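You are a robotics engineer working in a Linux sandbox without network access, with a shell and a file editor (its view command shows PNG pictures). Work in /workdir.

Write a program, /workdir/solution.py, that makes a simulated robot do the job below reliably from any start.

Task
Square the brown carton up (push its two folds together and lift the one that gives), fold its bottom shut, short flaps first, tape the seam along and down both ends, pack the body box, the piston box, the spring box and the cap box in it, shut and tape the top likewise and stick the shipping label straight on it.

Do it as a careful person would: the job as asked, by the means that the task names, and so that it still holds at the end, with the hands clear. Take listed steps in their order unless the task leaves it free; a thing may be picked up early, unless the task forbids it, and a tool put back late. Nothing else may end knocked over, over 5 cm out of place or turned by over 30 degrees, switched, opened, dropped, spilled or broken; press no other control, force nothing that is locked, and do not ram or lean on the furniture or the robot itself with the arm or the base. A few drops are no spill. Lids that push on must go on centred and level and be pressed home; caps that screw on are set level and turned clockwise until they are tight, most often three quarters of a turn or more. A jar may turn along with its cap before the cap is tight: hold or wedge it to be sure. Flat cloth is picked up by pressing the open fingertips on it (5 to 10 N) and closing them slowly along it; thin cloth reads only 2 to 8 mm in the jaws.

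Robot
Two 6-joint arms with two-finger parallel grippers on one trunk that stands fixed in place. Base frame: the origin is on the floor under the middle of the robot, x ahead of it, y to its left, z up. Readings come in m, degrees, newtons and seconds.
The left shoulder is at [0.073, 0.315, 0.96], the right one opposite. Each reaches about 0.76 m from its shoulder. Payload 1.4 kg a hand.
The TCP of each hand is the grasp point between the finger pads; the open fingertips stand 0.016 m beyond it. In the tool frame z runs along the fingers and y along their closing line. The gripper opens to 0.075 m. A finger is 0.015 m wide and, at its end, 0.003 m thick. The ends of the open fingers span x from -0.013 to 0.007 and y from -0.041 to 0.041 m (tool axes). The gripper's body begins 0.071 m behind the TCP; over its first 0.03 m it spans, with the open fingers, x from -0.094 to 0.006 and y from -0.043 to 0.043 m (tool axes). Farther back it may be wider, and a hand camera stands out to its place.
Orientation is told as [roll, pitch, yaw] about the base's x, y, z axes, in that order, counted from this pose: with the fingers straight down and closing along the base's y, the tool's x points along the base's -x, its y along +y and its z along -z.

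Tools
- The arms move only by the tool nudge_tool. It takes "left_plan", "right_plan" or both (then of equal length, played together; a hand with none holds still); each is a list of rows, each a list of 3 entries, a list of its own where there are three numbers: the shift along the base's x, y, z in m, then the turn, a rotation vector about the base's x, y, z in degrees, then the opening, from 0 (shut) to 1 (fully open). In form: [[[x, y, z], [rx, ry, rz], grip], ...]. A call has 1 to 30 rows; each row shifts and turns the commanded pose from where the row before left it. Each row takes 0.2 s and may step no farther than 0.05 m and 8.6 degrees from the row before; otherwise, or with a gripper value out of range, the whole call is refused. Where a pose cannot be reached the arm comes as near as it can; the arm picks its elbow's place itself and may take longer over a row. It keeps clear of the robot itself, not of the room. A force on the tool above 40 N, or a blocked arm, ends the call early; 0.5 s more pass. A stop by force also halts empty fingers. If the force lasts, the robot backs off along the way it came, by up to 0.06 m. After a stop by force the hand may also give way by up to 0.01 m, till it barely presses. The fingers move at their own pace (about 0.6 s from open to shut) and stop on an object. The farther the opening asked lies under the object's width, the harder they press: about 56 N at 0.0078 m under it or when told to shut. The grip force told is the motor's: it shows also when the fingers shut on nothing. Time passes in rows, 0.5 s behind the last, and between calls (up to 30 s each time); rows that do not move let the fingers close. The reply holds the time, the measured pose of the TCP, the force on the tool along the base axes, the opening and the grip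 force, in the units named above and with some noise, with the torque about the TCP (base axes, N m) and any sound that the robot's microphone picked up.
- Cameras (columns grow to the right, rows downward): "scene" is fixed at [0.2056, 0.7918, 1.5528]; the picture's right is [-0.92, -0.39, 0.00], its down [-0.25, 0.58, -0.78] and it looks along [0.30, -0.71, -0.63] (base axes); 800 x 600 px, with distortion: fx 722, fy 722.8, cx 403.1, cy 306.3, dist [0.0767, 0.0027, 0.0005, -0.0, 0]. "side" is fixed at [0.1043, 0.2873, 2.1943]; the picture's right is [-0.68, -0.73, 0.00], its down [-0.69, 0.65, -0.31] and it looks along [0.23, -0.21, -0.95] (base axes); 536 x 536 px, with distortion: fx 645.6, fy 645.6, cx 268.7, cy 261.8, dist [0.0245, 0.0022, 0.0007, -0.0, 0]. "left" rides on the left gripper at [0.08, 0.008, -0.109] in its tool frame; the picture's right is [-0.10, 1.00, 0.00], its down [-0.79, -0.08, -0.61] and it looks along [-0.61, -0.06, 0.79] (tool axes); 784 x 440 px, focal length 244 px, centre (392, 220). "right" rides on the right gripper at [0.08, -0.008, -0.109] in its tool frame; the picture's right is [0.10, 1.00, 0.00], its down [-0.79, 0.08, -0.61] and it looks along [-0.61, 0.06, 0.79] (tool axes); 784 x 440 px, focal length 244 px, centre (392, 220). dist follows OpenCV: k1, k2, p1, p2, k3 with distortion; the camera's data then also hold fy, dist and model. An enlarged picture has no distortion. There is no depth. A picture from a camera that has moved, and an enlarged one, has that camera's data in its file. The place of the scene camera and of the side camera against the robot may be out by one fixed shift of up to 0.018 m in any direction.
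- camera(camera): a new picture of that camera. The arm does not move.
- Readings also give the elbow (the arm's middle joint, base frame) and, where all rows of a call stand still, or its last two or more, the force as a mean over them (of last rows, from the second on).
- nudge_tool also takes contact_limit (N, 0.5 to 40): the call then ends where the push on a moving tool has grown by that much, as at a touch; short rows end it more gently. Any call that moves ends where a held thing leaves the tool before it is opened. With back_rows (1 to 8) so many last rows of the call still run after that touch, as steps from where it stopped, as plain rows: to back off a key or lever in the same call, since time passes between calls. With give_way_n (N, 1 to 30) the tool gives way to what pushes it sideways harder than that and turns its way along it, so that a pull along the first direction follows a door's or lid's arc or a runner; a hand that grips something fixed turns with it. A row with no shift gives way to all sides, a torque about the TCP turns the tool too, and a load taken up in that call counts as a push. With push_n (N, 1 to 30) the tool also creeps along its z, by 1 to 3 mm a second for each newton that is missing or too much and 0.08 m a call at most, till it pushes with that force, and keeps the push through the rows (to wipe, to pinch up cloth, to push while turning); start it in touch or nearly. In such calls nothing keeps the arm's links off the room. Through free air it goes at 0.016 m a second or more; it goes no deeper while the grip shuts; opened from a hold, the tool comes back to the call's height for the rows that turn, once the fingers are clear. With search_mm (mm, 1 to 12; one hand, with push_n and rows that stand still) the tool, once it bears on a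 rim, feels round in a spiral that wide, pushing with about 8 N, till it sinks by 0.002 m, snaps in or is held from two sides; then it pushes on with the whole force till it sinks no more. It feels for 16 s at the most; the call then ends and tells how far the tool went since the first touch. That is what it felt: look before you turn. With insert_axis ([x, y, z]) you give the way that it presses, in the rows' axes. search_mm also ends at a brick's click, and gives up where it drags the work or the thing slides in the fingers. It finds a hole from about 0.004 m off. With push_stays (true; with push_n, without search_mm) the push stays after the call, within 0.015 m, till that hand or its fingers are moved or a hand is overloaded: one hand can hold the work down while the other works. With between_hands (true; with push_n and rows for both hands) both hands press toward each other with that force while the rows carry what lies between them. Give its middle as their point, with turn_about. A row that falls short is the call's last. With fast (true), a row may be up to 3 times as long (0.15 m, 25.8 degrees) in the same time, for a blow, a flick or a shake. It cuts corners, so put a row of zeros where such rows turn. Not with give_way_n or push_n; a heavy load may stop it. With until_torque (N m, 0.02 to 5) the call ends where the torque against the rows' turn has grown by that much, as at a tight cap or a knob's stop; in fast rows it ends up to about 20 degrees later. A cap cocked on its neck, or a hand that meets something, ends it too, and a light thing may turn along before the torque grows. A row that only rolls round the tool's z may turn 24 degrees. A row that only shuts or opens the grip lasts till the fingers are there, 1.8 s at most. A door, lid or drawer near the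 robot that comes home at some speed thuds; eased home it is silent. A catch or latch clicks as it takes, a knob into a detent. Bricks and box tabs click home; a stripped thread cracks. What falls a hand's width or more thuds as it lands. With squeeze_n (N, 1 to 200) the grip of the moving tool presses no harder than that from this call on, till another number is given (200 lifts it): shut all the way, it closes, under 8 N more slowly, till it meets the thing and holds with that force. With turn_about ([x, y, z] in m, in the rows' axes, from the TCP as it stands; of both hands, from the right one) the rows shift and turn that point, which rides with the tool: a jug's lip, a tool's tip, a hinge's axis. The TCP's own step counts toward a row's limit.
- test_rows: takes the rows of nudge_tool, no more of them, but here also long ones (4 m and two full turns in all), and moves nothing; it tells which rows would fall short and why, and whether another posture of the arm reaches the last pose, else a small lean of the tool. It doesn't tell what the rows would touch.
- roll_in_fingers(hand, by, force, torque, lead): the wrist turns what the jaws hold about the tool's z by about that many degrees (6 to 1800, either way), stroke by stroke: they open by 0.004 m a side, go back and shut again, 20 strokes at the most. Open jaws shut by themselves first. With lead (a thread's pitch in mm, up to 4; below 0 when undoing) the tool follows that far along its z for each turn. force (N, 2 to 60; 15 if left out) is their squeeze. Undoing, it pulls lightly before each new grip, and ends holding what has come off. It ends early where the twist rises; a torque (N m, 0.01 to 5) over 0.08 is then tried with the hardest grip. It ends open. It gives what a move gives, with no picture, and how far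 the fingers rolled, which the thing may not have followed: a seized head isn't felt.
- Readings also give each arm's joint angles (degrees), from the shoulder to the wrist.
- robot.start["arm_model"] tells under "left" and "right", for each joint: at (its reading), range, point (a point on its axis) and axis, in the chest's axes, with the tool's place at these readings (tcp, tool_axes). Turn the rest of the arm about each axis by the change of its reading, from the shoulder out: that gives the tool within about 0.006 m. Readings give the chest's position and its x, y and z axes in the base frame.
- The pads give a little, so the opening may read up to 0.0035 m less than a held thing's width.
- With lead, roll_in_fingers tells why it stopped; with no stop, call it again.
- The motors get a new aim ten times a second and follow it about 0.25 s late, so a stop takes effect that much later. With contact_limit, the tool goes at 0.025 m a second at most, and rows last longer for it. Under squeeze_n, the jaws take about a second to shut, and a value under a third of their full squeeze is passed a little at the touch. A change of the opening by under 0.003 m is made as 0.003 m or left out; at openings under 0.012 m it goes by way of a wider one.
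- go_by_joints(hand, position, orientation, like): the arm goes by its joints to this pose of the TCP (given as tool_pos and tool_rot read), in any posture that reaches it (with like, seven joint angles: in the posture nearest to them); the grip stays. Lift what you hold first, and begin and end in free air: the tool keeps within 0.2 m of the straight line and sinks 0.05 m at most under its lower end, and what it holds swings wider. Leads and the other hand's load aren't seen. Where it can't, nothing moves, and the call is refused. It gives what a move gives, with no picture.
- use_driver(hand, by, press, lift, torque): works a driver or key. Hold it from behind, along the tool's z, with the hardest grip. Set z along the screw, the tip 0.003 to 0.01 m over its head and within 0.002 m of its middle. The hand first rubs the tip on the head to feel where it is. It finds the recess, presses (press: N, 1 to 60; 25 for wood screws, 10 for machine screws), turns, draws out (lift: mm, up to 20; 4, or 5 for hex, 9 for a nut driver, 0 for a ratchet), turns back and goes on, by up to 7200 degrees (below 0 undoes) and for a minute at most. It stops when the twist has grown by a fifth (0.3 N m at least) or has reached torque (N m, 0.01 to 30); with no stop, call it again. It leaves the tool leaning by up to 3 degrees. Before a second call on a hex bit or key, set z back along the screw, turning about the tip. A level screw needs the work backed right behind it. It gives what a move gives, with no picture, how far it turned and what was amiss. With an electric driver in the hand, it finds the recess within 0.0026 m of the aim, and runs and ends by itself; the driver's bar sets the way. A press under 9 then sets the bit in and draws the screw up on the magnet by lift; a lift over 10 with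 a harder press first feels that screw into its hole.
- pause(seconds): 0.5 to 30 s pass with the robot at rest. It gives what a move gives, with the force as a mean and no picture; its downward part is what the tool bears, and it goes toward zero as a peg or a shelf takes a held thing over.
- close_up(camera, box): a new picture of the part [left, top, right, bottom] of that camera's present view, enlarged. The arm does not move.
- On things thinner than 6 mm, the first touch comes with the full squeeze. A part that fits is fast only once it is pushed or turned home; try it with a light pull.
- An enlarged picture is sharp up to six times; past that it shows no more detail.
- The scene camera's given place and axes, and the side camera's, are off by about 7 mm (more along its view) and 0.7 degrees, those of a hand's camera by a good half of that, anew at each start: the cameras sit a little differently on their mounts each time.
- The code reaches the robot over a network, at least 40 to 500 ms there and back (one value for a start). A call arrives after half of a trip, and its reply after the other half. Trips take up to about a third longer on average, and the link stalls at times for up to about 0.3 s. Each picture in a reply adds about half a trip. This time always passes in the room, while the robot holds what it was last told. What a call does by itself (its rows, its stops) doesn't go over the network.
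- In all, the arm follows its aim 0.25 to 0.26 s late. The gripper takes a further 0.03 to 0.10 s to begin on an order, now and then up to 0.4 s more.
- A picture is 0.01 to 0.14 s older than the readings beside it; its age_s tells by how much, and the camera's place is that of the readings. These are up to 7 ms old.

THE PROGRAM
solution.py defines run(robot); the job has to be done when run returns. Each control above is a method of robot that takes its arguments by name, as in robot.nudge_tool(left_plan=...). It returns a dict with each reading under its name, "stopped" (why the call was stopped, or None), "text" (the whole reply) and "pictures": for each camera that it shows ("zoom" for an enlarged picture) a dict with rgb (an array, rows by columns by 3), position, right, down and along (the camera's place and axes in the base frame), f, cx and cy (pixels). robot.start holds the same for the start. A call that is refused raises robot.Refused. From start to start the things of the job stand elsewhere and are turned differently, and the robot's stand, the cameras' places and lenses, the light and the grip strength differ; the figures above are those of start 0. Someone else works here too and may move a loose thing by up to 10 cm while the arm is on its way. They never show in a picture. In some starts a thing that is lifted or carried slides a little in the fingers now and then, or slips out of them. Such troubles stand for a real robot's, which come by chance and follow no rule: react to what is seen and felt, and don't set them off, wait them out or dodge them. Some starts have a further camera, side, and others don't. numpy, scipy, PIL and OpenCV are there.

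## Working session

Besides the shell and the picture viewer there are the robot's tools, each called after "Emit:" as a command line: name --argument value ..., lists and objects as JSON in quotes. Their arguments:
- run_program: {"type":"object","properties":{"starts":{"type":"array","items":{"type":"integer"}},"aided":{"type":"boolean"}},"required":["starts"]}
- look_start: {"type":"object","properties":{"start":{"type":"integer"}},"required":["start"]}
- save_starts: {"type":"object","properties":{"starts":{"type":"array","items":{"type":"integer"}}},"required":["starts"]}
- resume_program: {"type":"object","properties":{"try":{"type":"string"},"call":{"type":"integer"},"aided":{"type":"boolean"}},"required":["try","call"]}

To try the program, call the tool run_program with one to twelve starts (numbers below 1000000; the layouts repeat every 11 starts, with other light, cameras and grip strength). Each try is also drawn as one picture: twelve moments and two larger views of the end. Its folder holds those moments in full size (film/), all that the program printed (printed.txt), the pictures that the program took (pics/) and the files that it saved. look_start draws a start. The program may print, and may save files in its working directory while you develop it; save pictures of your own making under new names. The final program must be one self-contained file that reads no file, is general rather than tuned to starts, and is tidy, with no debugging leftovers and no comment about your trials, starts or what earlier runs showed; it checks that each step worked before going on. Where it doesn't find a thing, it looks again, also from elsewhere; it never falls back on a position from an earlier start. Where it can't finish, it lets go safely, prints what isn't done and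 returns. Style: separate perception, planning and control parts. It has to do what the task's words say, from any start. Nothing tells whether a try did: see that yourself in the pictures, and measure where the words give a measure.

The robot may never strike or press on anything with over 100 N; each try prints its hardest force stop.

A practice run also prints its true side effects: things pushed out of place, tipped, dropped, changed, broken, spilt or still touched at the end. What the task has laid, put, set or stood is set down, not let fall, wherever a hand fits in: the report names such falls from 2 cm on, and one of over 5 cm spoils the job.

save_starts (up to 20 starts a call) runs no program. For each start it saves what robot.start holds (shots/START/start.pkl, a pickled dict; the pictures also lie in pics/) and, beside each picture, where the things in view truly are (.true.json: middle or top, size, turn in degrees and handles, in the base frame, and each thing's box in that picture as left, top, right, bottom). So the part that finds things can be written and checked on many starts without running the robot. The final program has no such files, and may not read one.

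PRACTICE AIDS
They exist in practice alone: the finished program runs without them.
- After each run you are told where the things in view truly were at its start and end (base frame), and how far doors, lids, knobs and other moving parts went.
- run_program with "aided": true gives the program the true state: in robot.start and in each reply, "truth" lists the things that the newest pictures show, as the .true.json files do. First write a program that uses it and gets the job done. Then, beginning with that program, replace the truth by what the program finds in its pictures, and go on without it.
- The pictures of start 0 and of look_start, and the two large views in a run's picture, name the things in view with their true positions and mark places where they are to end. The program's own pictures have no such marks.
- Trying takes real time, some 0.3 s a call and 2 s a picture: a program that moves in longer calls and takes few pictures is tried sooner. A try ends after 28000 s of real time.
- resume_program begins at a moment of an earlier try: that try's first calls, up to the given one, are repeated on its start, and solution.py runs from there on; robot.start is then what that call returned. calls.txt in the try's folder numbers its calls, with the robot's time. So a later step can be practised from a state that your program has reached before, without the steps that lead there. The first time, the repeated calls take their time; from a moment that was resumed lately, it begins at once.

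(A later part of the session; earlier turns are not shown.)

```bash
cd /workdir && sed -n '420,915p' src/steps.py | head -c 29000
```

```text
    def shift_carton(self, goal):
        for _ in range(3):
            carton = self.world.carton
            if np.linalg.norm(carton * BODY_MIDDLE - goal * BODY_MIDDLE) < 0.015 and abs(wrap(heading(carton.R[:, 0]) - heading(goal.R[:, 0]), 180)) < 7:
                return
            plan = self.pinch_carton(Shifting, goal)
            self.pinch(plan, [(stage,) for stage in np.linspace(0, 90, 7)], step=0.01, turn=3)
            self.leave_carton(plan)

    # Folding

    def reach_flaps(self, kind, last, **radii):
        """Plan the folding of two flaps and bring the hands to them."""
        arms, world = self.arms, self.world

        def go():
            plan, _ = kind.plan(world, last)
            self.approach({hand: opening / FULL_OPENING for hand, opening in plan.OPENINGS.items()},
                          **{hand: (plan.hand(hand, plan.first[hand], 0.008, radii.get(hand)), 0.02 * plan.rim.R @ plan.way(hand)) for hand in SIDE})
            return plan

        plan = self.close_in('carton', go, 0.01)
        plan.rim = rim_of(world.carton)[0]
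        arms.move(**{hand: plan.hand(hand, plan.first[hand], 0.008, radii.get(hand)) for hand in SIDE}, step=0.012)
        arms.settle('left', 'right', within=0.003)
        return plan

    def bend(self, plan, hands, steady=None, fold=None):
        """Fold the flaps of these hands, always aiming a little beyond where they have got to.
        `steady` holds the pose and the force of the other hand if that stays; it takes up the push."""
        arms, first = self.arms, min(plan.first[hand] for hand in hands)
        fold = fold or first - 8
        shift, strength, axis, higher = np.zeros(3), 0.9, plan.rim.R @ plan.AXIS, dict.fromkeys(hands, 0.0)
        for _ in range(40):
            goal = min(fold + 12, plan.last)
            keys = {hand: (plan.hand(hand, goal, 0, plan.radius(goal) + higher[hand]).shifted(shift),
                           strength * np.clip((goal - first) / 20, 0, 1) * plan.push(hand, (fold + goal) / 2)) for hand in hands}
            if steady:
                push = axis @ keys[hands[0]][1]
                keys[OTHER[hands[0]]] = steady[0], steady[1] - push * axis - 0.6 * max(0.0, abs(push) - 4) * Z
            arms.move(**keys, hold=15 if strength > 2 else 0)
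            if steady:
                shift = axis * (axis @ (arms.touch(OTHER[hands[0]]) - steady[0] * FINGERTIP))
            reached = {hand: plan.reached(hand, arms.touch(hand) - shift) for hand in hands}
            higher = {hand: np.clip(0.8 * higher[hand] + 0.6 * reached[hand][1], -0.008, 0.012) for hand in hands}
            fold = np.mean([reached[hand][0] for hand in hands])
            strength = np.clip(strength + 0.018 * (goal - fold), 0.5, 2.7)
            if strength > 2.6: spy(arms)  #DEV
            log('        goal', goal, 'fold', fold, 'shift', round(1000 * (shift @ axis)), 'strength', strength, 'low', [round(1000 * r[1]) for r in reached.values()])  #DEV
            if (fold > goal + 18 or max(abs(low) for _, low in reached.values()) > 0.02) and not DRY:
                raise Failed('the fingers slip off the flap')
            if fold > plan.last - 5:
                return
        raise Failed('a flap does not fold')

    def fold_short_flaps(self):
        arms, world = self.arms, self.world
        last = 143 if rim_of(world.carton)[1] < 0 else 138
        if world.opening < 80:
            raise Failed('the carton is not square')
        plan = self.reach_flaps(ShortFolding, last)
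        self.maybe = self.with_flaps(X, (30, 30), (75, 75))
        self.bend(plan, list(SIDE))
        for k in range(HOLDS):
            if k:
                self.bend(plan, list(SIDE), fold=78)
            arms.wait(3)
            arms.move(*([plan.hand(hand, fold) for fold in np.linspace(last, 68, 5)[1:]] for hand in SIDE), step=0.006)
        world.flaps.update({upper_flap(world.carton, way): last - SPRING_BACK for way in (X, -X)})
        self.withdraw(left=0.02 * Z, right=0.02 * Z)
        self.find('carton')

    def with_flaps(self, axis, *pairs):
        """States of the carton with the left and right upper flaps along this axis of the rim at these folds."""
        world = self.world
        flaps = [upper_flap(world.carton, side_way(rim_of(world.carton)[0], axis, hand)) for hand in SIDE]
        return [(world.carton, world.opening, {**world.flaps, **dict(zip(flaps, pair))}) for pair in pairs]

    def crease(self, flap):
        arms, world = self.arms, self.world

        def go():
            plan = Creasing.plan(world, flap)
            hand = plan.hand_name
            arms.travel(world.room(), **{OTHER[hand]: REST[OTHER[hand]], hand: plan.hand(0, 0.06)}, grips={hand: FLAP_GRIP})
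            return plan

        plan = self.close_in('carton', go, 0.007)
        hand, plan.carton, self.maybe = plan.hand_name, world.carton, self.with_flaps(Y, (0, 25))
        arms.move(**{hand: plan.hand(0)}, step=0.015)
        arms.settle(hand, within=0.002)
        arms.set_grip(**{hand: 0})
        arms.point[hand] = plan.hand(30).inv() * (rim_of(world.carton)[0] * (0.03 * side_way(rim_of(world.carton)[0], Y, 'right')))
        arms.move(**{hand: [(plan.hand(fold), -8 * Z) for fold in np.linspace(0, plan.LAST, 6)]}, turn=3)
        for more in (4, 8, 12):
            log('   creased', plan.fold(arms.pose(hand)))  #DEV
            if plan.fold(arms.pose(hand)) < plan.LAST:
                arms.move(**{hand: (plan.hand(plan.LAST + more), -8 * Z)}, turn=2)
        spy(arms)  #DEV
        arms.wait(6)
        arms.move(**{hand: [(plan.hand(40), -4 * Z), plan.hand(28)]}, turn=3)
        arms.point[hand], world.flaps[flap] = FINGERTIP, 28
        arms.set_grip(**{hand: FLAP_GRIP})
        arms.move(**{hand: plan.hand(28, 0.06)}, step=0.02)
        arms.travel(world.room(), **{hand: REST[hand]})
        self.find('carton')

    def fold_long_flaps(self):
        arms, world = self.arms, self.world
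        plan = self.reach_flaps(LongFolding, 90, left=LongFolding.BRACE)
        flaps = {hand: upper_flap(world.carton, plan.way(hand)) for hand in SIDE}
        self.maybe = self.with_flaps(Y, (0, 20), (0, 50), (50, 50), (90, 90))
        self.bend(plan, ['right'], (plan.hand('left', plan.first['left'] + 8, 0, plan.BRACE), NO_FORCE))
        world.flaps[flaps['right']] = 90
        inward = -plan.rim.R @ plan.way('right')
        arms.push(left=NO_FORCE, right=-8 * Z)
        hook = arms.pose('right')
        hook = hook.shifted((FULL_OPENING - plan.HOOK) / 2 * np.sign(hook.R[:, 1] @ inward) * hook.R[:, 1])
        arms.move((arms.pose('left'), -4 * inward), (hook, 4 * inward - 8 * Z), {'right': plan.HOOK / FULL_OPENING}, step=0.005)
        arms.move(arms.pose('left').shifted(0.006 * inward), (arms.pose('right'), -9 * Z), step=0.012)
        self.eyes.follow('carton')
        plan.rim = rim_of(world.carton)[0]
        arms.move(plan.hand('left', plan.first['left'], 0.006), step=0.012)
        self.bend(plan, ['left'], (arms.pose('right'), -9 * Z))
        arms.push(left=-9 * Z, right=-9 * Z)
        world.flaps[flaps['left']] = 90
        self.eyes.follow('carton')
        plan.rim = rim_of(world.carton)[0]
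        arms.wait(12)
        arms.move(left=[plan.hand('left', fold, 0.004) for fold in (70, 50, 30)], step=0.015)
        world.flaps[flaps['left']] = 48
        self.eyes.follow('carton')
        plan.rim = rim_of(world.carton)[0]
        self.withdraw(left=plan.rim.R @ (0.02 * plan.way('left') + 0.015 * Z))
        arms.travel(world.room(), left=plan.seam_hand(40, 0.012)[0].shifted(0.015 * Z), grips={'left': SEAM_OPENING / FULL_OPENING})
        extra = {}
        for fold in np.linspace(40, 90, 6):
            pose, push = plan.seam_hand(fold)
            arms.steer({'left': (pose, 6.0 * push * max(0, fold - 52) / 38)}, extra, 4.0)
        self.seam_hold = plan.seam_hand(90)[0]
        arms.move(left=(self.seam_hold, -15 * Z))
        world.flaps.update({upper_flap(world.carton, way): 90 for way in (X, -X, Y, -Y)})
        arms.push(right=NO_FORCE)
        arms.move(right=arms.pose('right').shifted(0.008 * Z - 0.012 * inward))
        self.withdraw(right=0.035 * Z - 0.02 * inward)
        self.eyes.follow('carton')

    def hold_seam(self):
        """Press on flaps that are shut already."""
        arms, world = self.arms, self.world

        def go():
            pose = LongFolding.plan(world, 90)[0].seam_hand(90)[0]
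            arms.travel(world.room(), left=pose.shifted(0.04 * Z), grips={'left': SEAM_OPENING / FULL_OPENING})
            return pose

        self.seam_hold = self.close_in('carton', go, 0.008)
        arms.move(left=[self.seam_hold.shifted(0.004 * Z), (self.seam_hold, -15 * Z)], step=0.012)

    # Packing

    def take_goods(self, name, grasp):
        arms, world, before = self.arms, self.world, self.world.goods[name]

        def go():
            if before.gap(world.goods[name])[0] > 0.02:
                raise Failed('the %s has been moved' % name)
            arms.travel(world.room(), left=(world.goods[name] * grasp).shifted(0.05 * Z), grips={'left': GOODS_WIDE / FULL_OPENING})

        self.close_in(name, go, 0.012)
        hand = world.goods[name] * grasp
        arms.move(left=[hand.shifted(0.04 * Z), hand], step=0.015)
        arms.settle('left', within=0.002)
        arms.move(grips={'left': 0}, hold=6, squeeze_n=GOODS_SQUEEZE)
        if not 0.04 < arms.width('left') < 0.054 and not DRY:
            raise Failed('the %s is not in the hand' % name)
        self.taken, self.patch = (name, world.goods.pop(name), grasp), self.eyes.patch('left', name, grasp.inv())
        arms.held['left'], arms.load['left'] = placed(grasp.inv(), GOODS_SPHERES), (grasp.inv().p, GOODS_WEIGHT)
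        arms.move(left=hand.shifted(0.055 * Z), step=0.015)
        self.check_goods()

    def slid(self):
        """Whether the held box no longer lies in the fingers as it was taken."""
        name, _, grasp = self.taken
        patch = self.eyes.patch('left', name, grasp.inv())
        log('   held', _N[0], name, (patch & self.patch).sum() / max(1, (patch | self.patch).sum()), self.patch.sum(), T.get(name, {}).get('tilt'))  #DEV
        return (patch & self.patch).sum() < 0.6 * (patch | self.patch).sum()

    def check_goods(self):
        if self.slid():
            raise Failed('the box has slid in the fingers')

    def leave_goods(self, hand, sink, opening):
        """From this pose, lower the held box on to what is under it and let go."""
        arms = self.arms
        if arms.pose('left').p[2] < hand.p[2] + 0.012:
            arms.settle('left', within=0.002)
        if arms.pose('left').p[2] > hand.p[2] + 0.012 and not DRY:
            raise Failed('the box does not go down')
        arms.load['left'] = None
        arms.move(left=hand.shifted(-sink * Z), step=0.005)
        arms.move(grips={'left': opening / FULL_OPENING}, hold=3, squeeze_n=FULL_SQUEEZE)
        arms.held['left'] = self.taken = None

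    def return_goods(self, name, place, grasp):
        """Put the held box back. One that hangs from the fingers is set on its far end and laid flat from there."""
        arms, hand, ahead = self.arms, place * grasp, -np.sign(grasp.p[1]) * place.R[:, 1]
        if self.slid():
            arms.held['left'] = np.vstack([arms.held['left'], [(*(arms.pose('left').R[2] * -depth), 0.025) for depth in (0.03, 0.06)]])
            arms.travel(self.world.room(), left=hand.shifted(0.04 * ahead + 0.09 * Z))
            arms.move(left=hand.shifted(0.04 * ahead + 0.055 * Z), step=0.015)
            arms.move(left=[hand.shifted(0.025 * ahead + 0.04 * Z), hand.shifted(0.008 * ahead + 0.02 * Z)], step=0.005, squeeze_n=8)
        else:
            arms.travel(self.world.room(), left=hand.shifted(0.055 * Z))
        arms.move(left=hand.shifted(0.008 * Z), step=0.006)
        self.leave_goods(hand.shifted(0.008 * Z), 0.009, FULL_OPENING)
        arms.move(left=hand.shifted(0.05 * Z))
        self.world.goods[name] = place
        self.find(name)

    def pack(self, name, quarter):
        arms, world = self.arms, self.world
        if world.holds(name):
            return
        self.find('carton')
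        self.eyes.review([other for other in GOODS if not world.holds(other)], self.eyes.look(name))
        plan, _ = Packing.plan(world, name, quarter)
        facing, mark = plan_goods_grasp(world, name, plan.hold)
        if mark < 0.2:
            place, grasp = plan_goods_turn(world, name, plan.hold)
            self.take_goods(name, grasp)
            arms.move(left=(place * grasp).shifted(0.055 * Z), step=0.02)
            self.check_goods()
            arms.move(left=(place * grasp).shifted(0.008 * Z), step=0.02)
            self.leave_goods(arms.goal['left'][0], 0.009, GOODS_WIDE)
            arms.move(left=(place * grasp).shifted(0.05 * Z))
            world.goods[name] = place
            self.find(name)
            facing, mark = plan_goods_grasp(world, name, plan.hold)
        self.take_goods(name, goods_grasp(facing, *plan.hold))
        way = [plan.box(share) * plan.grasp for share in np.linspace(0, 1, 7)]
        arms.travel(world.room(), left=way[0].shifted(0.01 * Z))
        before = world.carton
        self.eyes.follow('carton')
        if before.gap(world.carton)[0] > 0.01:
            raise Failed('the carton has moved')
        try:
            arms.move(left=way[:2], step=0.015)
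            arms.settle('left', within=0.002)
            self.check_goods()
            arms.move(left=way[2:], step=0.012)
            self.check_goods()
            self.leave_goods(way[-1], plan.HOVER + 0.002, GOODS_NARROW)
        except Failed:
            arms.move(left=[pose for pose in way[::-1] if pose.p[2] > arms.pose('left').p[2]] + [way[0].shifted(0.01 * Z)], step=0.02)
            raise
        world.goods[name] = plan.rest
        arms.move(left=way[:0:-1], step=0.02)
        self.eyes.follow(name)
        self.eyes.follow('carton')

    def pack_all(self):
        self.arms.travel(self.world.room(), right=REST['right'])
        for name, quarter in zip(GOODS, itertools.product((1, -1), repeat=2)):
            self.attempt(self.pack, name, quarter, tries=5)
        self.world.goods = {}

    # Taping

    def roll(self, plan, *stations, step=0.006, **keys):
        """Lead the roller through stations (place, height, force in the rim's axes). Gives its miss at the last one."""
        way = [(plan.hand(place, height), plan.rim.R @ force) for place, height, force in stations]
        self.arms.move(right=way, step=step, **keys)
        place = plan.rim.inv() * self.arms.tip('right')
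        miss = place - plan.shift - (stations[-1][0], 0, stations[-1][1])
        plan.shift[1] = np.clip(plan.shift[1] - 0.6 * place[1], -0.01, 0.01)
        log('        roller', 1000 * place, 'shift', 1000 * plan.shift)  #DEV
        if np.linalg.norm(miss) > 0.02 and not DRY:
            raise Failed('the roller has left its way')
        return miss

    def tape_far_end(self, plan):
        """Roll the tape up the far end and on to the top. The roller takes the corner lightly, or it would jump."""
        arms, wall, top, foot = self.arms, -plan.END, plan.TOP, -plan.DROP
        arms.travel(self.world.room(), right=plan.hand(wall - 0.025, foot + 0.03))
        arms.move(right=plan.hand(wall - 0.012, foot), step=0.015)
        arms.settle('right', within=0.002)
        hold, force = arms.goal['left']
        self.roll(plan, (wall, foot, 2 * X))
        arms.heard('rip')
        for press in (4.5, 6.0):
            plan.shift[0] += self.roll(plan, (wall, foot, press * X), (wall, -0.015, press * X), left=(hold, force - 2 * plan.rim.R[:, 0]))[0]
            if arms.heard('rip') or DRY:
                break
            self.roll(plan, (wall, foot, X))
        else:
            raise Failed('the tape does not take')
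        self.roll(plan, (wall, -0.015, 1.5 * X), left=(hold, force))
        self.roll(plan, (wall - 0.002, -0.003, NO_FORCE), (wall, top + 0.003, NO_FORCE), (wall + 0.01, top + 0.008, NO_FORCE), (wall + 0.022, top + 0.006, NO_FORCE))
        arms.settle('right', within=0.002)
        if self.roll(plan, (wall + 0.024, top, -2.5 * Z))[0] < -0.008:
            raise Failed('the roller is not on the top')
        plan.shift[2] += self.roll(plan, (wall + 0.027, top, -5 * Z), (-0.05, top, -6.5 * Z))[2]

    def tape_near_end(self, plan):
        """Take the roller round the near corner, roll the tape down that end and tip the blade into it."""
        arms, wall, top, foot = self.arms, plan.END, plan.TOP, -plan.DROP
        hold, force = arms.goal['left']
        plan.shift[2] += self.roll(plan, (wall - 0.024, top, -Z))[2]
        self.roll(plan, (wall - 0.01, top + 0.004, -0.5 * Z), (wall + 0.004, top, NO_FORCE), (wall + 0.009, -0.004, NO_FORCE), (wall + 0.009, -0.022, NO_FORCE))
        arms.settle('right', within=0.002)
        plan.shift[0] += self.roll(plan, (wall, -0.022, -2 * X))[0]
        self.roll(plan, (wall, -0.023, -4.5 * X), (wall, -0.04, -4.5 * X), left=(hold, force + 2 * plan.rim.R[:, 0]))
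        self.roll(plan, (wall, foot, -4.5 * X))
        arms.heard('snap')
        for tilt, press in ((50, 3.0), (46, 3.0), (42, 3.0), (38, 3.5), (34, 4.5), (28, 4.5)):
            arms.move(right=(plan.hand(wall + 0.0004 * (46 - tilt), foot, tilt), -press * plan.rim.R[:, 0]), turn=1.5)
            log('        tilt', tilt, 1000 * (plan.rim.inv() * arms.tip('right')))  #DEV
            if arms.heard('snap') or DRY:
                break
        else:
            raise Failed('the tape is not cut')
        arms.push(left=force, right=NO_FORCE)
        arms.move(right=[plan.hand(wall + 0.03, foot, tilt), plan.hand(wall + 0.035, top + 0.025, tilt)], step=0.015)

    def tape_seam(self):
        arms, world = self.arms, self.world
        self.take_gun(self.taping_grasp)
        plan, _ = Taping.plan(world, self.gun_in_hand.inv(), self.seam_hold)
        arms.point['right'] = self.gun_in_hand * ROLLER
        self.tape_far_end(plan)
        arms.push(left=-2 * Z)
        lifted = arms.pose('left').shifted(0.03 * Z)
        arms.move(left=[lifted, plan.steady.shifted(0.03 * Z), plan.steady.shifted(0.004 * Z), (plan.steady, -14 * Z)], grips={'left': 0}, step=0.02)
        for place, press in ((0.0, 6.5), (0.05, 6.0), (plan.END - 0.024, 5.0)):
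            self.roll(plan, (place, plan.TOP, -press * Z))
        self.tape_near_end(plan)
        arms.point['right'] = FINGERTIP
        arms.push(left=-1 * Z)
        arms.move(left=arms.pose('left').shifted(0.05 * Z))
        self.put_gun(self.stand)
        self.find('carton', *self.with_flaps(Y, (50, 50)))
        self.watch()  #DEV
        if self.long_folds()['left'][1] < 75:
            raise Failed('the tape does not hold')

    # The label

    def take_label(self, plan):
        """Lift the tab with the lower finger till it lies along the pad, bring the upper finger down on it, and peel the label off."""
        arms, gap, pitch = self.arms, plan.GAP, plan.pitches[0] - 3
        arms.move(right=[plan.taking(-0.02, -0.005, gap), plan.taking(0, -0.007, gap)], step=0.008)
        arms.settle('right')
        arms.move(right=[plan.peeling(plan.TAB, slope, gap) for slope in np.linspace(0, pitch, 4)[1:]], step=0.004)
        for opening in (0.04, 0.027, 0.015):
            arms.move(right=plan.peeling(plan.TAB, pitch, opening), grips={'right': opening / FULL_OPENING}, step=0.005)
        arms.set_grip(right=0)
        self.look_label('d')  #DEV
        free = plan.peeling(2 * LABEL_HALF[1], pitch)
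        arms.move(right=[plan.peeling(2 * plan.TAB, pitch), free, free.shifted(0.04 * Z)], step=0.008)
        arms.held['right'] = np.array([(x, 0, z, 0.02) for x in (-0.02, 0.02) for z in (0.04, 0.07, 0.1)])

    def lay_label(self, plan):
        arms, hanging = self.arms, plan.pitches[1] + 14
        arms.travel(self.world.room(), right=plan.laying(hanging, 0.04))
        if self.eyes.on_feeder():
            raise Failed('the label has stayed on its feeder')
        arms.move(right=plan.laying(hanging, 0.012), step=0.01)
        arms.settle('right')
        arms.held['right'] = None
        arms.move(right=[plan.laying(slope) for slope in np.linspace(hanging, 0, 6)], step=0.004)
        arms.travel(self.world.room(), left=plan.rub(0, plan.PIN + 0.01, 0.03))
        arms.move(left=[plan.rub(0, plan.PIN, 0.012), plan.rub(0, plan.PIN, 0.003), (plan.rub(0, plan.PIN), -6 * Z)], step=0.008, hold=3)
        freed = plan.laying(0, 0, 0.014)
        arms.move(right=freed, grips={'right': 0.014 / FULL_OPENING}, hold=3)
        arms.move(right=freed.shifted(plan.goal.R @ vec(0, -0.035, -0.004)), step=0.003)
        arms.move(right=arms.goal['right'][0].shifted(plan.goal.R @ vec(0.03, -0.01, 0.015)))
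        arms.travel(self.world.room(), right=REST['right'])

    def press_label(self, plan):
        """Press the label on spot by spot; rubbing would drag the carton along."""
        arms = self.arms
        for side in (1, -1):
            spots = [(0.02 * side, side * y) for y in np.linspace(0.0475, -0.0475, 6)]
            for spot in spots:
                arms.move(left=[plan.rub(*spot, 0.008), plan.rub(*spot), (plan.rub(*spot), -5 * Z), (plan.rub(*spot), -5 * Z), plan.rub(*spot, 0.008)], step=0.012)
        self.withdraw(left=0.04 * Z)

    def place_label(self):
        world = self.world

        def go():
            plan = Labelling.plan(world)
            self.arms.travel(world.room(), REST['left'], plan.taking(-0.025, 0.01, plan.GAP), {'left': 0, 'right': plan.GAP / FULL_OPENING})
            return plan

        self.find('carton')
        plan = self.close_in('label', go, 0.008)
        plan.label = world.label
        log('   label goal', plan.goal.p, heading(plan.goal.R[:, 0]))  #DEV
        self.take_label(plan)
        self.lay_label(plan)
        return plan

    def stick_label(self):
        arms, world = self.arms, self.world
        self.attempt(self.shift_carton, Labelling.place(world))
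        self.mark('shifted')  #DEV
        plan = self.attempt(self.place_label)
        self.look_label('f')  #DEV
        arms.push(left=NO_FORCE)
        arms.move(left=arms.pose('left').shifted(0.01 * Z))
        self.press_label(plan)
        arms.travel(world.room(), left=REST['left'])
        self.look_label('g')  #DEV
        laid = self.eyes.laid_label(plan.goal)
        if laid is None:
            raise Failed('the label is not on the carton')
        if laid.gap(plan.goal)[0] > 0.008:
            plan.goal = laid
            arms.travel(world.room(), left=plan.rub(0, 0, 0.03))
            self.press_label(plan)

    # The whole job

    def long_folds(self):
        """For each hand, the upper long flap on its side and that flap's fold."""
        world = self.world
        flaps = {hand: upper_flap(world.carton, side_way(rim_of(world.carton)[0], Y, hand)) for hand in SIDE}
        return {hand: (flap, world.flaps.get(flap, 0.0)) for hand, flap in flaps.items()}

    def seal(self):
        (_, left), (flap, right) = self.long_folds().values()
        if flap[1] > 0 and right < 15:
            self.crease(flap)
            self.mark('creased')  #DEV
        if min(left, right) < 75:
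            self.fold_long_flaps()
        else:
            self.maybe = self.with_flaps(Y, (50, 50))
            self.hold_seam()
        self.mark('long%d' % flap[1])  #DEV
        self.tape_seam()

    def shut_end(self, end):
        self.attempt(self.fold_short_flaps)
        self.mark('short%d' % end)  #DEV
        self.attempt(self.bring, *Taping.place(self.world, self.taping_grasp, end))
        self.mark('turned%d' % end)  #DEV
        self.attempt(self.seal, tries=4)

    def turn_up(self, end):
        self.attempt(self.bring, *work_place(self.world, end))

    def turn_over(self):
        self.attempt(lambda: self.world.standing() and self.tip_over(), tries=4)
        self.mark('over')  #DEV
        self.turn_up(TOP)

    def rest(self):
        self.arms.travel(self.world.room(), **REST)

    def steps(self):
        return [('finding the things', self.survey),
                ('laying the tape gun ready', self.turn_gun_round),
                ('squaring the carton up', lambda: self.attempt(self.square_up, tries=6)),
                ('standing it with its bottom up', lambda: self.turn_up(BOTTOM)),
                ('shutting and taping the bottom', lambda: self.shut_end(BOTTOM)),
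                ('turning the carton over', self.turn_over),
                ('packing the boxes', self.pack_all),
                ('shutting and taping the top', lambda: self.shut_end(TOP)),
                ('sticking the label on', self.stick_label),
                ('putting the tape gun back', self.put_gun_back),
                ('taking the hands away', self.rest)]

    def give_up(self):
        """Set down what the hands hold and take them clear of the work, as far as that can be done."""
        if self.world.edge is None:
            return
        for step in (self.let_go, self.rest):
            try:
                step()
            except (Failed, self.arms.robot.Refused) as trouble:
                print('While letting go:', trouble)

    def mark(self, name):  #DEV
        CP[0](name)  #DEV

    def look_label(self, name):  #DEV
        t = T['shipping label']; zoom(self.arms, 'scene', self.arms.tip('right') if name < 'f' else rim_of(self.world.carton)[0].p if self.world.standing() else self.arms.tip('left') if name == 'f' else np.array(t['centre']), 0.09 if name < 'f' else 0.13, 'l%s%03d' % (name, _N[0]))  #DEV
        t = T['shipping label']; log('   label', name, t.get('centre'), t.get('yaw'), t.get('tilt'), t.get('foot_top_z'))  #DEV

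    def watch(self, name=None):  #DEV
        arms = self.arms; t = T.get('red tape gun', {'centre': Z}); g = arms.pose('right') * self.gun_in_hand  #DEV
        zoom(arms, 'scene', self.world.carton * BODY_MIDDLE + 0.07 * Z, 0.17, 'z%03d' % _N[0])  #DEV
```

```bash
cd /workdir && cat tools/tape.py tools/mk.sh tools/s.sh tools/t.sh tools/final.py src/main.py src/head.py exp/j1.py; ls; python3 tools/tape.py 074 | head -80
```

```text
import re, sys, glob
for run in sys.argv[1:]:
  for f in sorted(glob.glob('/workdir/runs/%s*/log.txt' % run)):
    out, snd = [], ''
    for l in open(f):
        if 'plan tape [' in l: out.append('\n   '); snd = ''
        m = re.search(r"heard: ([a-z, ]+)", l)
        if m: snd += ''.join({'rip': 'r', 'snap': 'S'}.get(w, '?') for w in m[1].split(', '))
        m = re.match(r"\s+(roller|tilt \d+) \[([^\]]*)\]", l)
        if m:
            v = [float(x) for x in m[2].split()]
            if m[1] == 'roller': out.append('%.0f,%.0f%s' % (v[0], v[2], snd and ':' + snd))
            elif snd: out.append('t%s:%s' % (m[1][5:], snd))
            snd = ''
    print(f.split('/')[3][4:], ' '.join(out).lstrip('\n'))
#!/bin/bash
# mk.sh files : build an experiment into solution.py
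cd /workdir; cat src/geom.py src/space.py src/model.py src/vision.py src/sight.py src/plan.py src/control.py src/steps.py src/dev.py exp/m1.py "$@" > solution.py; python3 -m py_compile solution.py; python3 -m pyflakes solution.py 2>/dev/null | head
#!/bin/bash
# s.sh run [starts] : short summary of a run
r=$1; shift
for d in ${@:-$(ls -d /workdir/runs/${r}_start* | sed 's/.*start//')}; do echo "== $d (layout $((d % 11)))"; f=/workdir/runs/${r}_start$d/log.txt
 grep '== checkpoint' $f | awk '{printf "%s:%s ", $3, $5}'; echo
 grep -E '!! (RETRY|FAILED|STOP)' $f | sed 's/stopped in //; s/; the commanded.*//; s/  */ /g' | cut -c1-130 | head -${N:-14}
done
#!/bin/bash
# t.sh run start from to : log lines between calls
awk -v a=$3 -v b=${4:-99999} '{ if ($1 ~ /^[0-9]+$/) n=$1; if (n>=a && n<=b) print }' /workdir/runs/$1_start$2/log.txt | sed 's/  */ /g; s/from prior/pr/; s/checkpoint//; s/\[ /[/g; s/-0 /0 /g; s/0\.0 0\.0/0 0/g' | cut -c1-${CUT:-170}
import re, sys
parts = 'head geom space model vision sight plan control steps main'.split()
text = ''.join(open('/workdir/src/%s.py' % p).read() for p in parts)
text = ''.join(l for l in text.splitlines(True) if not l.rstrip().endswith('#DEV'))
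text = text.replace(' and not DRY', '').replace(' or DRY', '')
text = re.sub(r'\n{4,}', '\n\n\n', text)
text = re.sub(r'if \((.*)\):\n', lambda m: 'if %s:\n' % m[1] if m[1].startswith('fold > goal') else m[0], text)
assert 'DRY' not in text and 'DEV' not in text and 'log(' not in text.replace('np.log(', '').replace('math.log(', '')
open(sys.argv[1] if len(sys.argv) > 1 else '/workdir/solution.py', 'w').write(text)


def run(robot):
    packer = Packer(robot)
    steps = packer.steps()
    for index, (_, step) in enumerate(steps):
        try:
            step()
        except (Failed, robot.Refused) as trouble:
            print('Cannot go on:', trouble)
            packer.give_up()
            print('Not done:', '; '.join(name for name, _ in steps[index:]))
            return
    print('The carton is packed, taped and labelled.')
"""Square a carton up, shut and tape its bottom, pack four boxes in it, shut and tape its top, and label it.

Geometry and the models of the arms and the things come first. Perception fits these models to the pictures,
planning chooses grasps, places and ways within the arms' reach, and control plays them and checks each step.
Lengths are in metres, angles in degrees and forces in newtons.
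"""
spy = lambda arms: None
_look_label = Packer.look_label
Packer.look_label = lambda P, name: _look_label(P, name) if name == 'g' else None
def run(robot):
    job(robot)
__pycache__
exp
old
pics
runs
shots
solution.py
src
start0
tmp
tools
start41     -126,-49 -125,-11:rr -127,-5 -100,15 -103,12:r -71,11:r -16,11:rr 39,13:rrr 83,14:rr 81,18 119,-16 109,-12:r 107,-31:r 107,-46:r t42:S 
    -124,-53 -124,-14:rSrr -122,-3 -100,14 -98,10:r -67,8:r -11,9:rrr 43,10:rrr 87,10:rrr 86,14 124,-13 112,-16 111,-31:r 111,-45:r t38:S
start44     -121,-50 -120,-12:r -121,-6 -96,16 -95,14 -63,13:rr -2,13:rr 49,14:rrr 91,14:rrr 92,19 128,-10 116,-13 108,-28:r 108,-46:r t42:S 
    -119,-55 -118,-9:rSr -119,-9 -94,14:r -95,13 -61,11:r -7,12:rrr 46,13:rrr 89,12:rr 88,15 126,-7 120,-19 119,-32:r 119,-49:rSr t38:S
start52     -121,-52 -118,-14:rr -121,-11 -94,15 -93,13:r -62,11:r -4,12:rr 48,13:rrr 89,13:rrr 87,16 127,-17 115,-12 111,-27:r 111,-43:r t38:S 
    -121,-52 -120,-14:rSr -120,-4 -97,15 -95,12 -63,10:rr -7,10:rr 48,11:rr 91,10:rrr 90,14 126,-7 116,-17 115,-31:r 115,-48:rSr t38:S
start56     -122,-50 -119,-14:rr -122,-13 -96,18 -95,12:r -68,11:r -6,11:rr 47,11:rrr 87,10:rr 87,12 126,-20 114,-11 110,-30:r 110,-45:r t38:S 
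    -121,-51 -120,-15:rr -121,-13 -100,17 -97,10 -60,8:r -7,8:rr 46,9:rrr 87,8:rr 87,10 124,-19 115,-16 114,-35:r 114,-49:r t38:S
start57     -124,-51 -122,-13:rr -126,-10 -98,15 -99,11:r -64,10:r -8,10:rr 48,11:rrr 93,12:rrr 91,14 126,-12 111,-11:r 111,-33:r 110,-48:r t38:S 
    -121,-52 -119,-16:rr -122,-14 -94,14 -92,9:r -62,8:r -7,8:rr 47,9:rrr 90,9:rrr 90,11 128,-16 114,-19:r 113,-37 113,-52:rSr t38:S 
    -121,-53 -118,-17:rSrr -121,-16 -91,12 -93,8:r -62,8:r -5,8:rr 49,8:rrr 90,8:rrr 91,11 129,-18 115,-16:r 113,-34:r 113,-51:rSr t38:S
start58     -121,-51 -117,-17:rr -119,-13 -93,17 -93,13:r -64,13:r -5,12:rr 49,12:rrr 90,11:rrr 92,12 129,-18 118,-15:r 116,-30:r 117,-48:r t38:S 
    -122,-56 -120,-20 -120,-48 -121,-17 -120,-46 
    -123,-51 -121,-11:rSrr -121,-7 -98,17 -97,12:r -61,10:r -7,9:rr 46,9:rrr 88,8:rr 91,10 123,-13 117,-22 115,-34:r 115,-49:r t38:S
start59     -122,-53 -117,-16:r -120,-15 -98,15 -93,11:r -66,10:r -7,10:rr 48,9:rrr 92,9:rrr 90,12 126,-21 115,-13 110,-32:r 110,-46:r t50:r t38:S 
    -123,-52 -121,-15:rSrr -121,-10 -99,16 -96,10:r -62,8:r -7,8:rr 45,7:rrr 89,6:rr 88,9 123,-17 115,-18:r 114,-35:r 114,-50:r t38:S
start60     -122,-52 -120,-15:rr -122,-13 -100,17 -97,14 -60,12:rr -5,12:rr 49,12:rrr 90,12:rrr 88,14 126,-17 115,-11 114,-30:r 114,-43:r t38:S 
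    -118,-49 -117,-14:rSrr -117,-11 -94,15 -97,12 -56,11:rr 0,11:rrr 54,10:rrr 97,9:rrr 98,12 133,-11 121,-17 119,-32:r 120,-49:r t38:S
start61     -121,-50 -118,-13:rr -120,-12 -95,12 -95,11:r -66,11:r -4,10:rr 51,9:rrr 91,9:rrr 93,11 128,-17 116,-15 115,-35:r 115,-51:r t38:S 
    -118,-55 -116,-20:rSr -118,-18 -98,15 -94,14 -63,13:r -2,13:rr 52,11:rrr 94,10:rrr 96,12 131,-21 122,-17 121,-35:r 121,-52:rSr t38:S
start62     -121,-50 -118,-16:rr -120,-11 -96,16 -95,12 -64,11:r -1,10:rr 51,9:rr 93,9:rrr 93,14 130,-11 117,-12 110,-30 109,-45 t38:S 
    -121,-51 -119,-16:rr -120,-15 -95,19 -97,9:r -74,8:r 
    -122,-51 -120,-15:rr -120,-10 -97,17 -98,10:r -61,8:r -6,8:rr 46,8:rrr 88,7:rr 87,8 124,-20 118,-24 116,-39:r 116,-53:rSr t38:S
start64     -121,-49 -119,-12:r -122,-10 -97,18 -94,15:r -66,13:r -4,14:rr 49,14:rrr 93,14:rrr 93,16 128,-13 116,-14 111,-27:r 112,-43 t42:S 
    -122,-54 -121,-15:rSr -122,-7 -96,13 -100,12:r -65,11:rr -7,11:rrr 45,12:rrr 88,11:rrr 89,14 127,-15 116,-15 114,-29:r 114,-43:r t38:S
start65     -127,-53 -126,-18:r -126,-10 -102,13 -104,11:r -69,10:r -14,11:rr 38,12:rrr 81,12:rr 79,14 118,-11 109,-17 106,-29:r 107,-44:r t38:S 
    -123,-50 -123,-15:rr -122,-3 -101,16 -96,7 -64,7:r -9,6:rrr 45,7:rrr 89,7:rrr 89,10 123,-13 114,-20:r 114,-34:r 114,-49:r t38:S
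```

```bash
cd /workdir && cat tmp/ed1.py tools/dr.sh tools/off.py; grep -n "class Taping" -A75 src/plan.py; CUT=200 tools/t.sh 074 62 318 345
```

```text
import re
def sub(path, old, new, count=1):
    s = open(path).read()
    assert s.count(old) >= 1, (path, old[:60])
    assert count != 1 or s.count(old) == 1, (path, 'many', old[:60])
    open(path, 'w').write(s.replace(old, new))
def between(path, start, end, new):
    s = open(path).read()
    i = s.index(start); j = s.index(end, i + 1) if end else len(s)
    open(path, 'w').write(s[:i] + new + s[j:])
#!/bin/bash
# dr.sh prefix n n n : dry runs of solution.py on two cores into tmp/<prefix><n>dry
cd /workdir; p=$1; shift; [ "$p" = "-" ] && p=""; cp solution.py tmp/sol.py
printf "%s\n" "$@" | xargs -P 2 -I{} sh -c "python3 tools/dry.py {} $p{} /workdir/tmp/sol.py > tmp/dry_{}.out 2>&1"
for n in "$@"; do echo -n "$n: "; grep -E "^   plan (${W:-flap carry|square|crease|label|tip|tape place})|FAILED|RETRY" tmp/$p${n}dry/log.txt | sed -E "s/\[[^]]*\]//; s/ *plan //; s/flap carry/c/; s/[(),']//g; s/  */ /g; s/right/R/; s/left/L/" | tr '\n' ';'; echo " margin $(grep '!! margin' tmp/$p${n}dry/log.txt | awk '{print $5}' | sort -n | head -1) arms $(grep '!! arms' tmp/$p${n}dry/log.txt | awk '{print $4}' | sort -n | head -1)"; done
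import os
os.makedirs('/workdir/tmp/dry',exist_ok=True); os.chdir('/workdir/tmp/dry')
exec(''.join(open('/workdir/src/%s.py' % n).read() for n in ('geom','space','model','vision','sight','plan','control','steps','dev')))
def log(*a): print(*[round(x,3) if isinstance(x,float) else x for x in a],flush=True)
def load(run, name):
    return _unpack(pickle.load(open(('/workdir/runs/%s/cp_%s.pkl' if 'start' in run else '/workdir/tmp/%s/cp_%s.pkl') % (run, name), 'rb')))['state']['packer']
def explain(room,left=None,right=None,shapes=None,fingers=None):
    o=[];A=[]
    for hand,pose in (('left',left),('right',right)):
        if pose is not None:
            q,m=inverse(hand,pose); s=arm_spheres(hand,q,(shapes or {}).get(hand,SHUT_HAND)); A.append(s)
            k=int(np.argmin([room.gap(s[i:i+1]) for i in range(7,FINGERS.start)]))+7
            o.append('%s q%s m%.0f room%.0f(%d)%s'%(hand[0],q.round().astype(int).tolist(),m,1000*room.gap(s[7:FINGERS.start]),k-LINKS,'' if fingers is None else ' fing%.0f'%(1000*fingers.gap(s[FINGERS]))))
    print('     ',' | '.join(o),'arms%.0f'%(1000*clearance(*A)) if len(A)==2 else '')
716:class Taping:
717-    """The roller goes up the far end, along the seam and down the near end, while the left hand holds the carton.
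718-
719-    Places are those of the roller's axle, in the axes of the rim."""
720-
721-    END, TOP, DROP = LENGTH / 2 + CARD + 0.008, 0.009, 0.055
722-    BOUNDS = [(0, 14), (0, 40), (54, 70), (-0.05, 0.06)] + NATURAL
723-
724-    def __init__(self, rim, grasp, first_tilt, middle_tilt, last_tilt, place, *turns):
725-        self.rim, self.grasp = Pose(rim.p, axes_zx(Z, -np.sign(rim.R[0, 0]) * rim.R[:, 0])), grasp
726-        self.tilts, self.shift = (first_tilt, middle_tilt, last_tilt), np.zeros(3)
727-        point = self.rim * vec(place, -WIDTH / 2 + 0.018, CARD / 2)
728-        self.steady, self.cost = pressing(point, natural('left', point, *turns), -Z), 2 * abs(place)
729-
730-    def hand(self, place, height, tilt=None):
731-        """At no tilt the gun's nose points down; with more, the handle leads."""
732-        tilt = np.interp(place, (-self.END, -0.04, self.END - 0.02), self.tilts) if tilt is None else tilt
733-        axes = self.rim.R @ np.column_stack([-Z, -X, Y]) @ rot(Z, tilt)
734-        return touching(self.rim * (vec(place, 0, height) + self.shift), axes, ROLLER) * self.grasp
735-
736-    def shut_carton(self):
737-        half = (LENGTH / 2 + CARD, WIDTH / 2 + CARD, (self.rim.p[2] - TABLE_Z) / 2)
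738-        return Box(self.rim * Pose(-half[2] * Z), half)
739-
740-    def mark(self, clutter, seam_hold=None):
741-        room, gun = clutter.plus([self.shut_carton()]), hand_spheres(0.022, placed(self.grasp.inv(), GUN_SPHERES))
742-        early = [self.hand(-self.END - 0.022, -self.DROP), self.hand(-self.END - 0.022, 0.01), self.hand(-0.05, self.TOP)]
743-        late = [self.hand(place, self.TOP) for place in (-0.05, 0.02, self.END)] + [self.hand(self.END + 0.005, -self.DROP, tilt) for tilt in (None, 30)]
744-        marks = [ease(room, seam_hold, hand, {'left': SEAM_HAND, 'right': gun}, None) for hand in early]
745-        marks += [ease(room, right=early[0], shapes={'right': gun}, fingers=clutter)]
746-        return blend(marks + [ease(room, self.steady, hand, {'right': gun}, None) for hand in late] + [1.2]) - self.cost
747-
748-    @classmethod
749-    def plan(cls, world, grasp, seam_hold):
750-        rim, clutter = rim_of(world.carton)[0], Room(world.clutter(gun=False) + [TABLE])
751-        values, mark = best(lambda *values: cls(rim, grasp, *values).mark(clutter, seam_hold), cls.BOUNDS, enough=0.3)
752-        log('   plan tape', values.round(2), mark)  #DEV
753-        return cls(rim, grasp, *values), mark
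754-
755-    @classmethod
756-    def place(cls, world, grasp, end):
757-        """Where the carton is to stand, with this end up, for its long flaps and the tape: x, y and the seam's heading."""
758-        clutter, things = Room(world.clutter(gun=False) + [TABLE]), Room(world.clutter())
759-        at_gun = arm_spheres('right', inverse('right', world.gun * grasp)[0], hand_spheres(GUN_GRIP * FULL_OPENING))
760-
761-        def score(x, y, seam, *values):
762-            carton = standing_pose(x, y, seam, end)
763-            plan = cls(rim_of(carton)[0], grasp, *values)
764-            farthest = plan.hand(-cls.END - 0.022, 0.01).shifted(0.012 * X)
765-            marks = [plan.mark(clutter), (inverse('right', farthest)[1] - 12) / 40, (Room([plan.shut_carton()]).gap(at_gun) - 0.015) / 0.04, 0.6]
766-            return blend(marks + resting_marks(world, things, carton)) - 0.003 * abs(seam - 160) - 0.5 * math.hypot(x - 0.46, y)
767-
768-        values, mark = best(score, [(0.42, 0.545), (-0.08, 0.16), (150, 175)] + cls.BOUNDS, enough=0.2)
769-        log('   plan tape place', values.round(2), mark)  #DEV
770-        return (*values[:3], end)
771-
772-
773-class Labelling:
774-    """The right hand lifts the label's free tab with one finger, pinches it and lays the label on a top flap, far end first.
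775-    The left hand pins it there while the right draws its finger off the glue, and then rubs it down.
776-
777-    A label's axes have y along it, away from the tab."""
778-
779-    GAP, BITE, TAB, ASIDE, PIN = 0.052, 0.017, 0.038, 0.031, 0.042
780-    BOUNDS = [(35, 56), (30, 50), (-25, 25)] + NATURAL
781-    KINDS, SHAPES = list(itertools.product((1, -1), repeat=2)), {'right': hand_spheres(0.026)}
782-
783-    def __init__(self, label, carton, facing, side, first_pitch, last_pitch, skew, *turns):
784-        self.label, self.facing, self.pitches, self.skew = label, facing, (first_pitch, last_pitch), skew
785-        top = rim_of(carton)[0].shifted(CARD * Z)
786-        self.block = Box(top * Pose(-DEPTH / 2 * Z), (LENGTH / 2 + CARD, WIDTH / 2 + CARD, DEPTH / 2))
787-        along = top.R[:, 0] * np.sign(top.R[0, 0])
788-        self.goal = Pose(top.p, axes_zy(Z, along)) * Pose((side * self.ASIDE, 0, 0))
789-        self.rub_axes = natural('left', self.goal.p, *turns)
790-
791-    def pinch(self, label, pitch, ahead, height, opening=0.0):
318 move t503 R 609 -98 1058 e 0 0 2/0 0 0 F -1 0 -5 w22
319 move t504 R 600 -96 1061 e 3 -3 5/0 0 0 F 4 -1 -4 w22
 roller [-120.969 0.681 -50.005] shift [0. -0.408 0. ]
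320 move t507 L 420 -4 927 e 0 5 -6/2 0 0 F -2 2 18 w28 | R 599 -94 1095 e 1 -1 -1/0 0 -1 F 3 -3 -4 w22
 ! 320 ['heard: rip, rip']
 roller [-117.515 0.917 -16.056] shift [0. -0.959 0. ]
321 move t508 L 419 -4 927 e -1 5 -6/2 1 0 F -2 1 16 w28 g4:9+0,93 | R 601 -94 1101 e 2 -2 4/0 0 -1 F 0 -2 -5 w22
 roller [-120.144 -0.074 -10.527] shift [-0.515 -0.914 0. ]
322 move t511 R 590 -88 1128 e 1 0 1/0 0 0 F 2 0 -3 w22
 roller [-96.043 -2.992 16.346] shift [-0.515 0.881 0. ]
323 move t512 R 589 -89 1126 e -1 -1 -1/0 0 0 F 2 1 -2 w22 lag46*
324 move t514 R 587 -90 1123 e -1 -1 3/0 -1 0 F 2 0 -1 w22
 roller [-94.968 0.956 12.087] shift [-0.515 0.307 0. ]
325 move t515 R 574 -84 1121 e 4 -3 3/-1 -2 -1 F 3 -1 2 w22
 ! 325 ['heard: rip']
 roller [-64.141 -0.396 10.995] shift [-0.515 0.545 0. ]
326 move t518 L 421 -5 929 e 2 -1 3/0 -1 0 F -1 2 6 w28
327 move t523 L 467 49 917 e 0 2 -4/0 2 0 F 0 0 16 w0
328 move t527 R 480 -42 1121 e 1 -3 -0/-1 1 -1 F 1 0 2 w22
 ! 328 ['heard: rip, rip']
 roller [-1.33 6.395 10.437] shift [-0.515 -3.292 1.995]
329 move t532 R 375 9 1103 e 0 -3 -0/0 1 -1 F 1 0 1 w22
 ! 329 ['heard: rip, rip']
 roller [51.012 3.14 9.419] shift [-0.515 -5.176 1.995]
330 move t536 R 294 52 1070 e 1 0 -1/0 1 -1 F 1 0 2 w22
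 ! 330 ['heard: rip, rip, rip']
 roller [93.381 -1.976 8.534] shift [-0.515 -3.99 1.995]
331 move t538 R 293 50 1076 e 1 -1 5/1 1 -1 F 1 1 -3 w22
 roller [93.019 -2.175 14.498] shift [-0.515 -2.685 1.995]
332 move t541 R 257 68 1047 e -1 3 8/1 0 0 F 0 0 -4 w22
 roller [130.21 -6.769 -10.762] shift [-0.515 1.376 5.498]
333 move t542 R 257 67 1039 e -1 2 -1/0 0 0 F 0 0 -3 w22
334 move t543 R 258 64 1042 e 0 -1 2/1 0 0 F 0 2 -4 w22
335 move t544 R 264 58 1043 e -1 0 4/0 0 0 F -2 2 -4 w22
 roller [116.623 -0.152 -11.988] shift [-0.515 1.467 5.498]
336 move t546 L 467 49 917 e -1 2 -5/0 2 0 F 2 -1 16 w0 g4:10+0,73 | R 267 55 1022 e 2 -2 0/-1 -2 -1 F -3 2 -2 w22
 roller [109.534 4.243 -30.262] shift [-0.377 -1.079 5.498]
337 move t547 R 268 57 1007 e 2 -3 1/-1 -1 -1 F -4 1 -2 w22
 roller [109.352 2.678 -44.967] shift [-0.377 -2.685 5.498]
338 move t549 R 278 53 1014 e 1 -3 -1/-1 0 -1 F 0 0 -6 w22 lag45*
 tilt 50 [111.249 2.248 -49.55 ]
339 move t551 R 288 49 1024 e 2 -3 -1/0 -1 -1 F 0 0 -4 w22
 tilt 46 [111.661 0.853 -48.881]
340 move t553 R 296 43 1028 e 1 -5 -4/-1 0 -1 F -1 0 -5 w22 lag48*
 tilt 42 [113.187 4.776 -52.255]
341 move t555 R 305 38 1032 e 1 -6 -7/-1 0 -1 F 1 0 -5 w22 lag51*
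 ! 341 ['heard: snap']
 tilt 38 [115.561 6.63 -55.695]
342 move t557 L 468 50 916 e 1 1 -1/0 1 0 F -1 0 16 w0 g4:9+0,71 | R 305 37 1031 e 0 -1 -1/0 0 0 F 1 0 -5 w22 lag46*
343 move t560 R 274 57 1128 e -1 -1 -0/1 0 0 F 1 0 -5 w22 lag45*
344 move t562 L 467 50 920 e 0 0 3/0 0 0 F -2 0 2 w0
345 move t563 L 466 51 968 e -2 1 -2/0 0 0 F -1 1 0 w0
```

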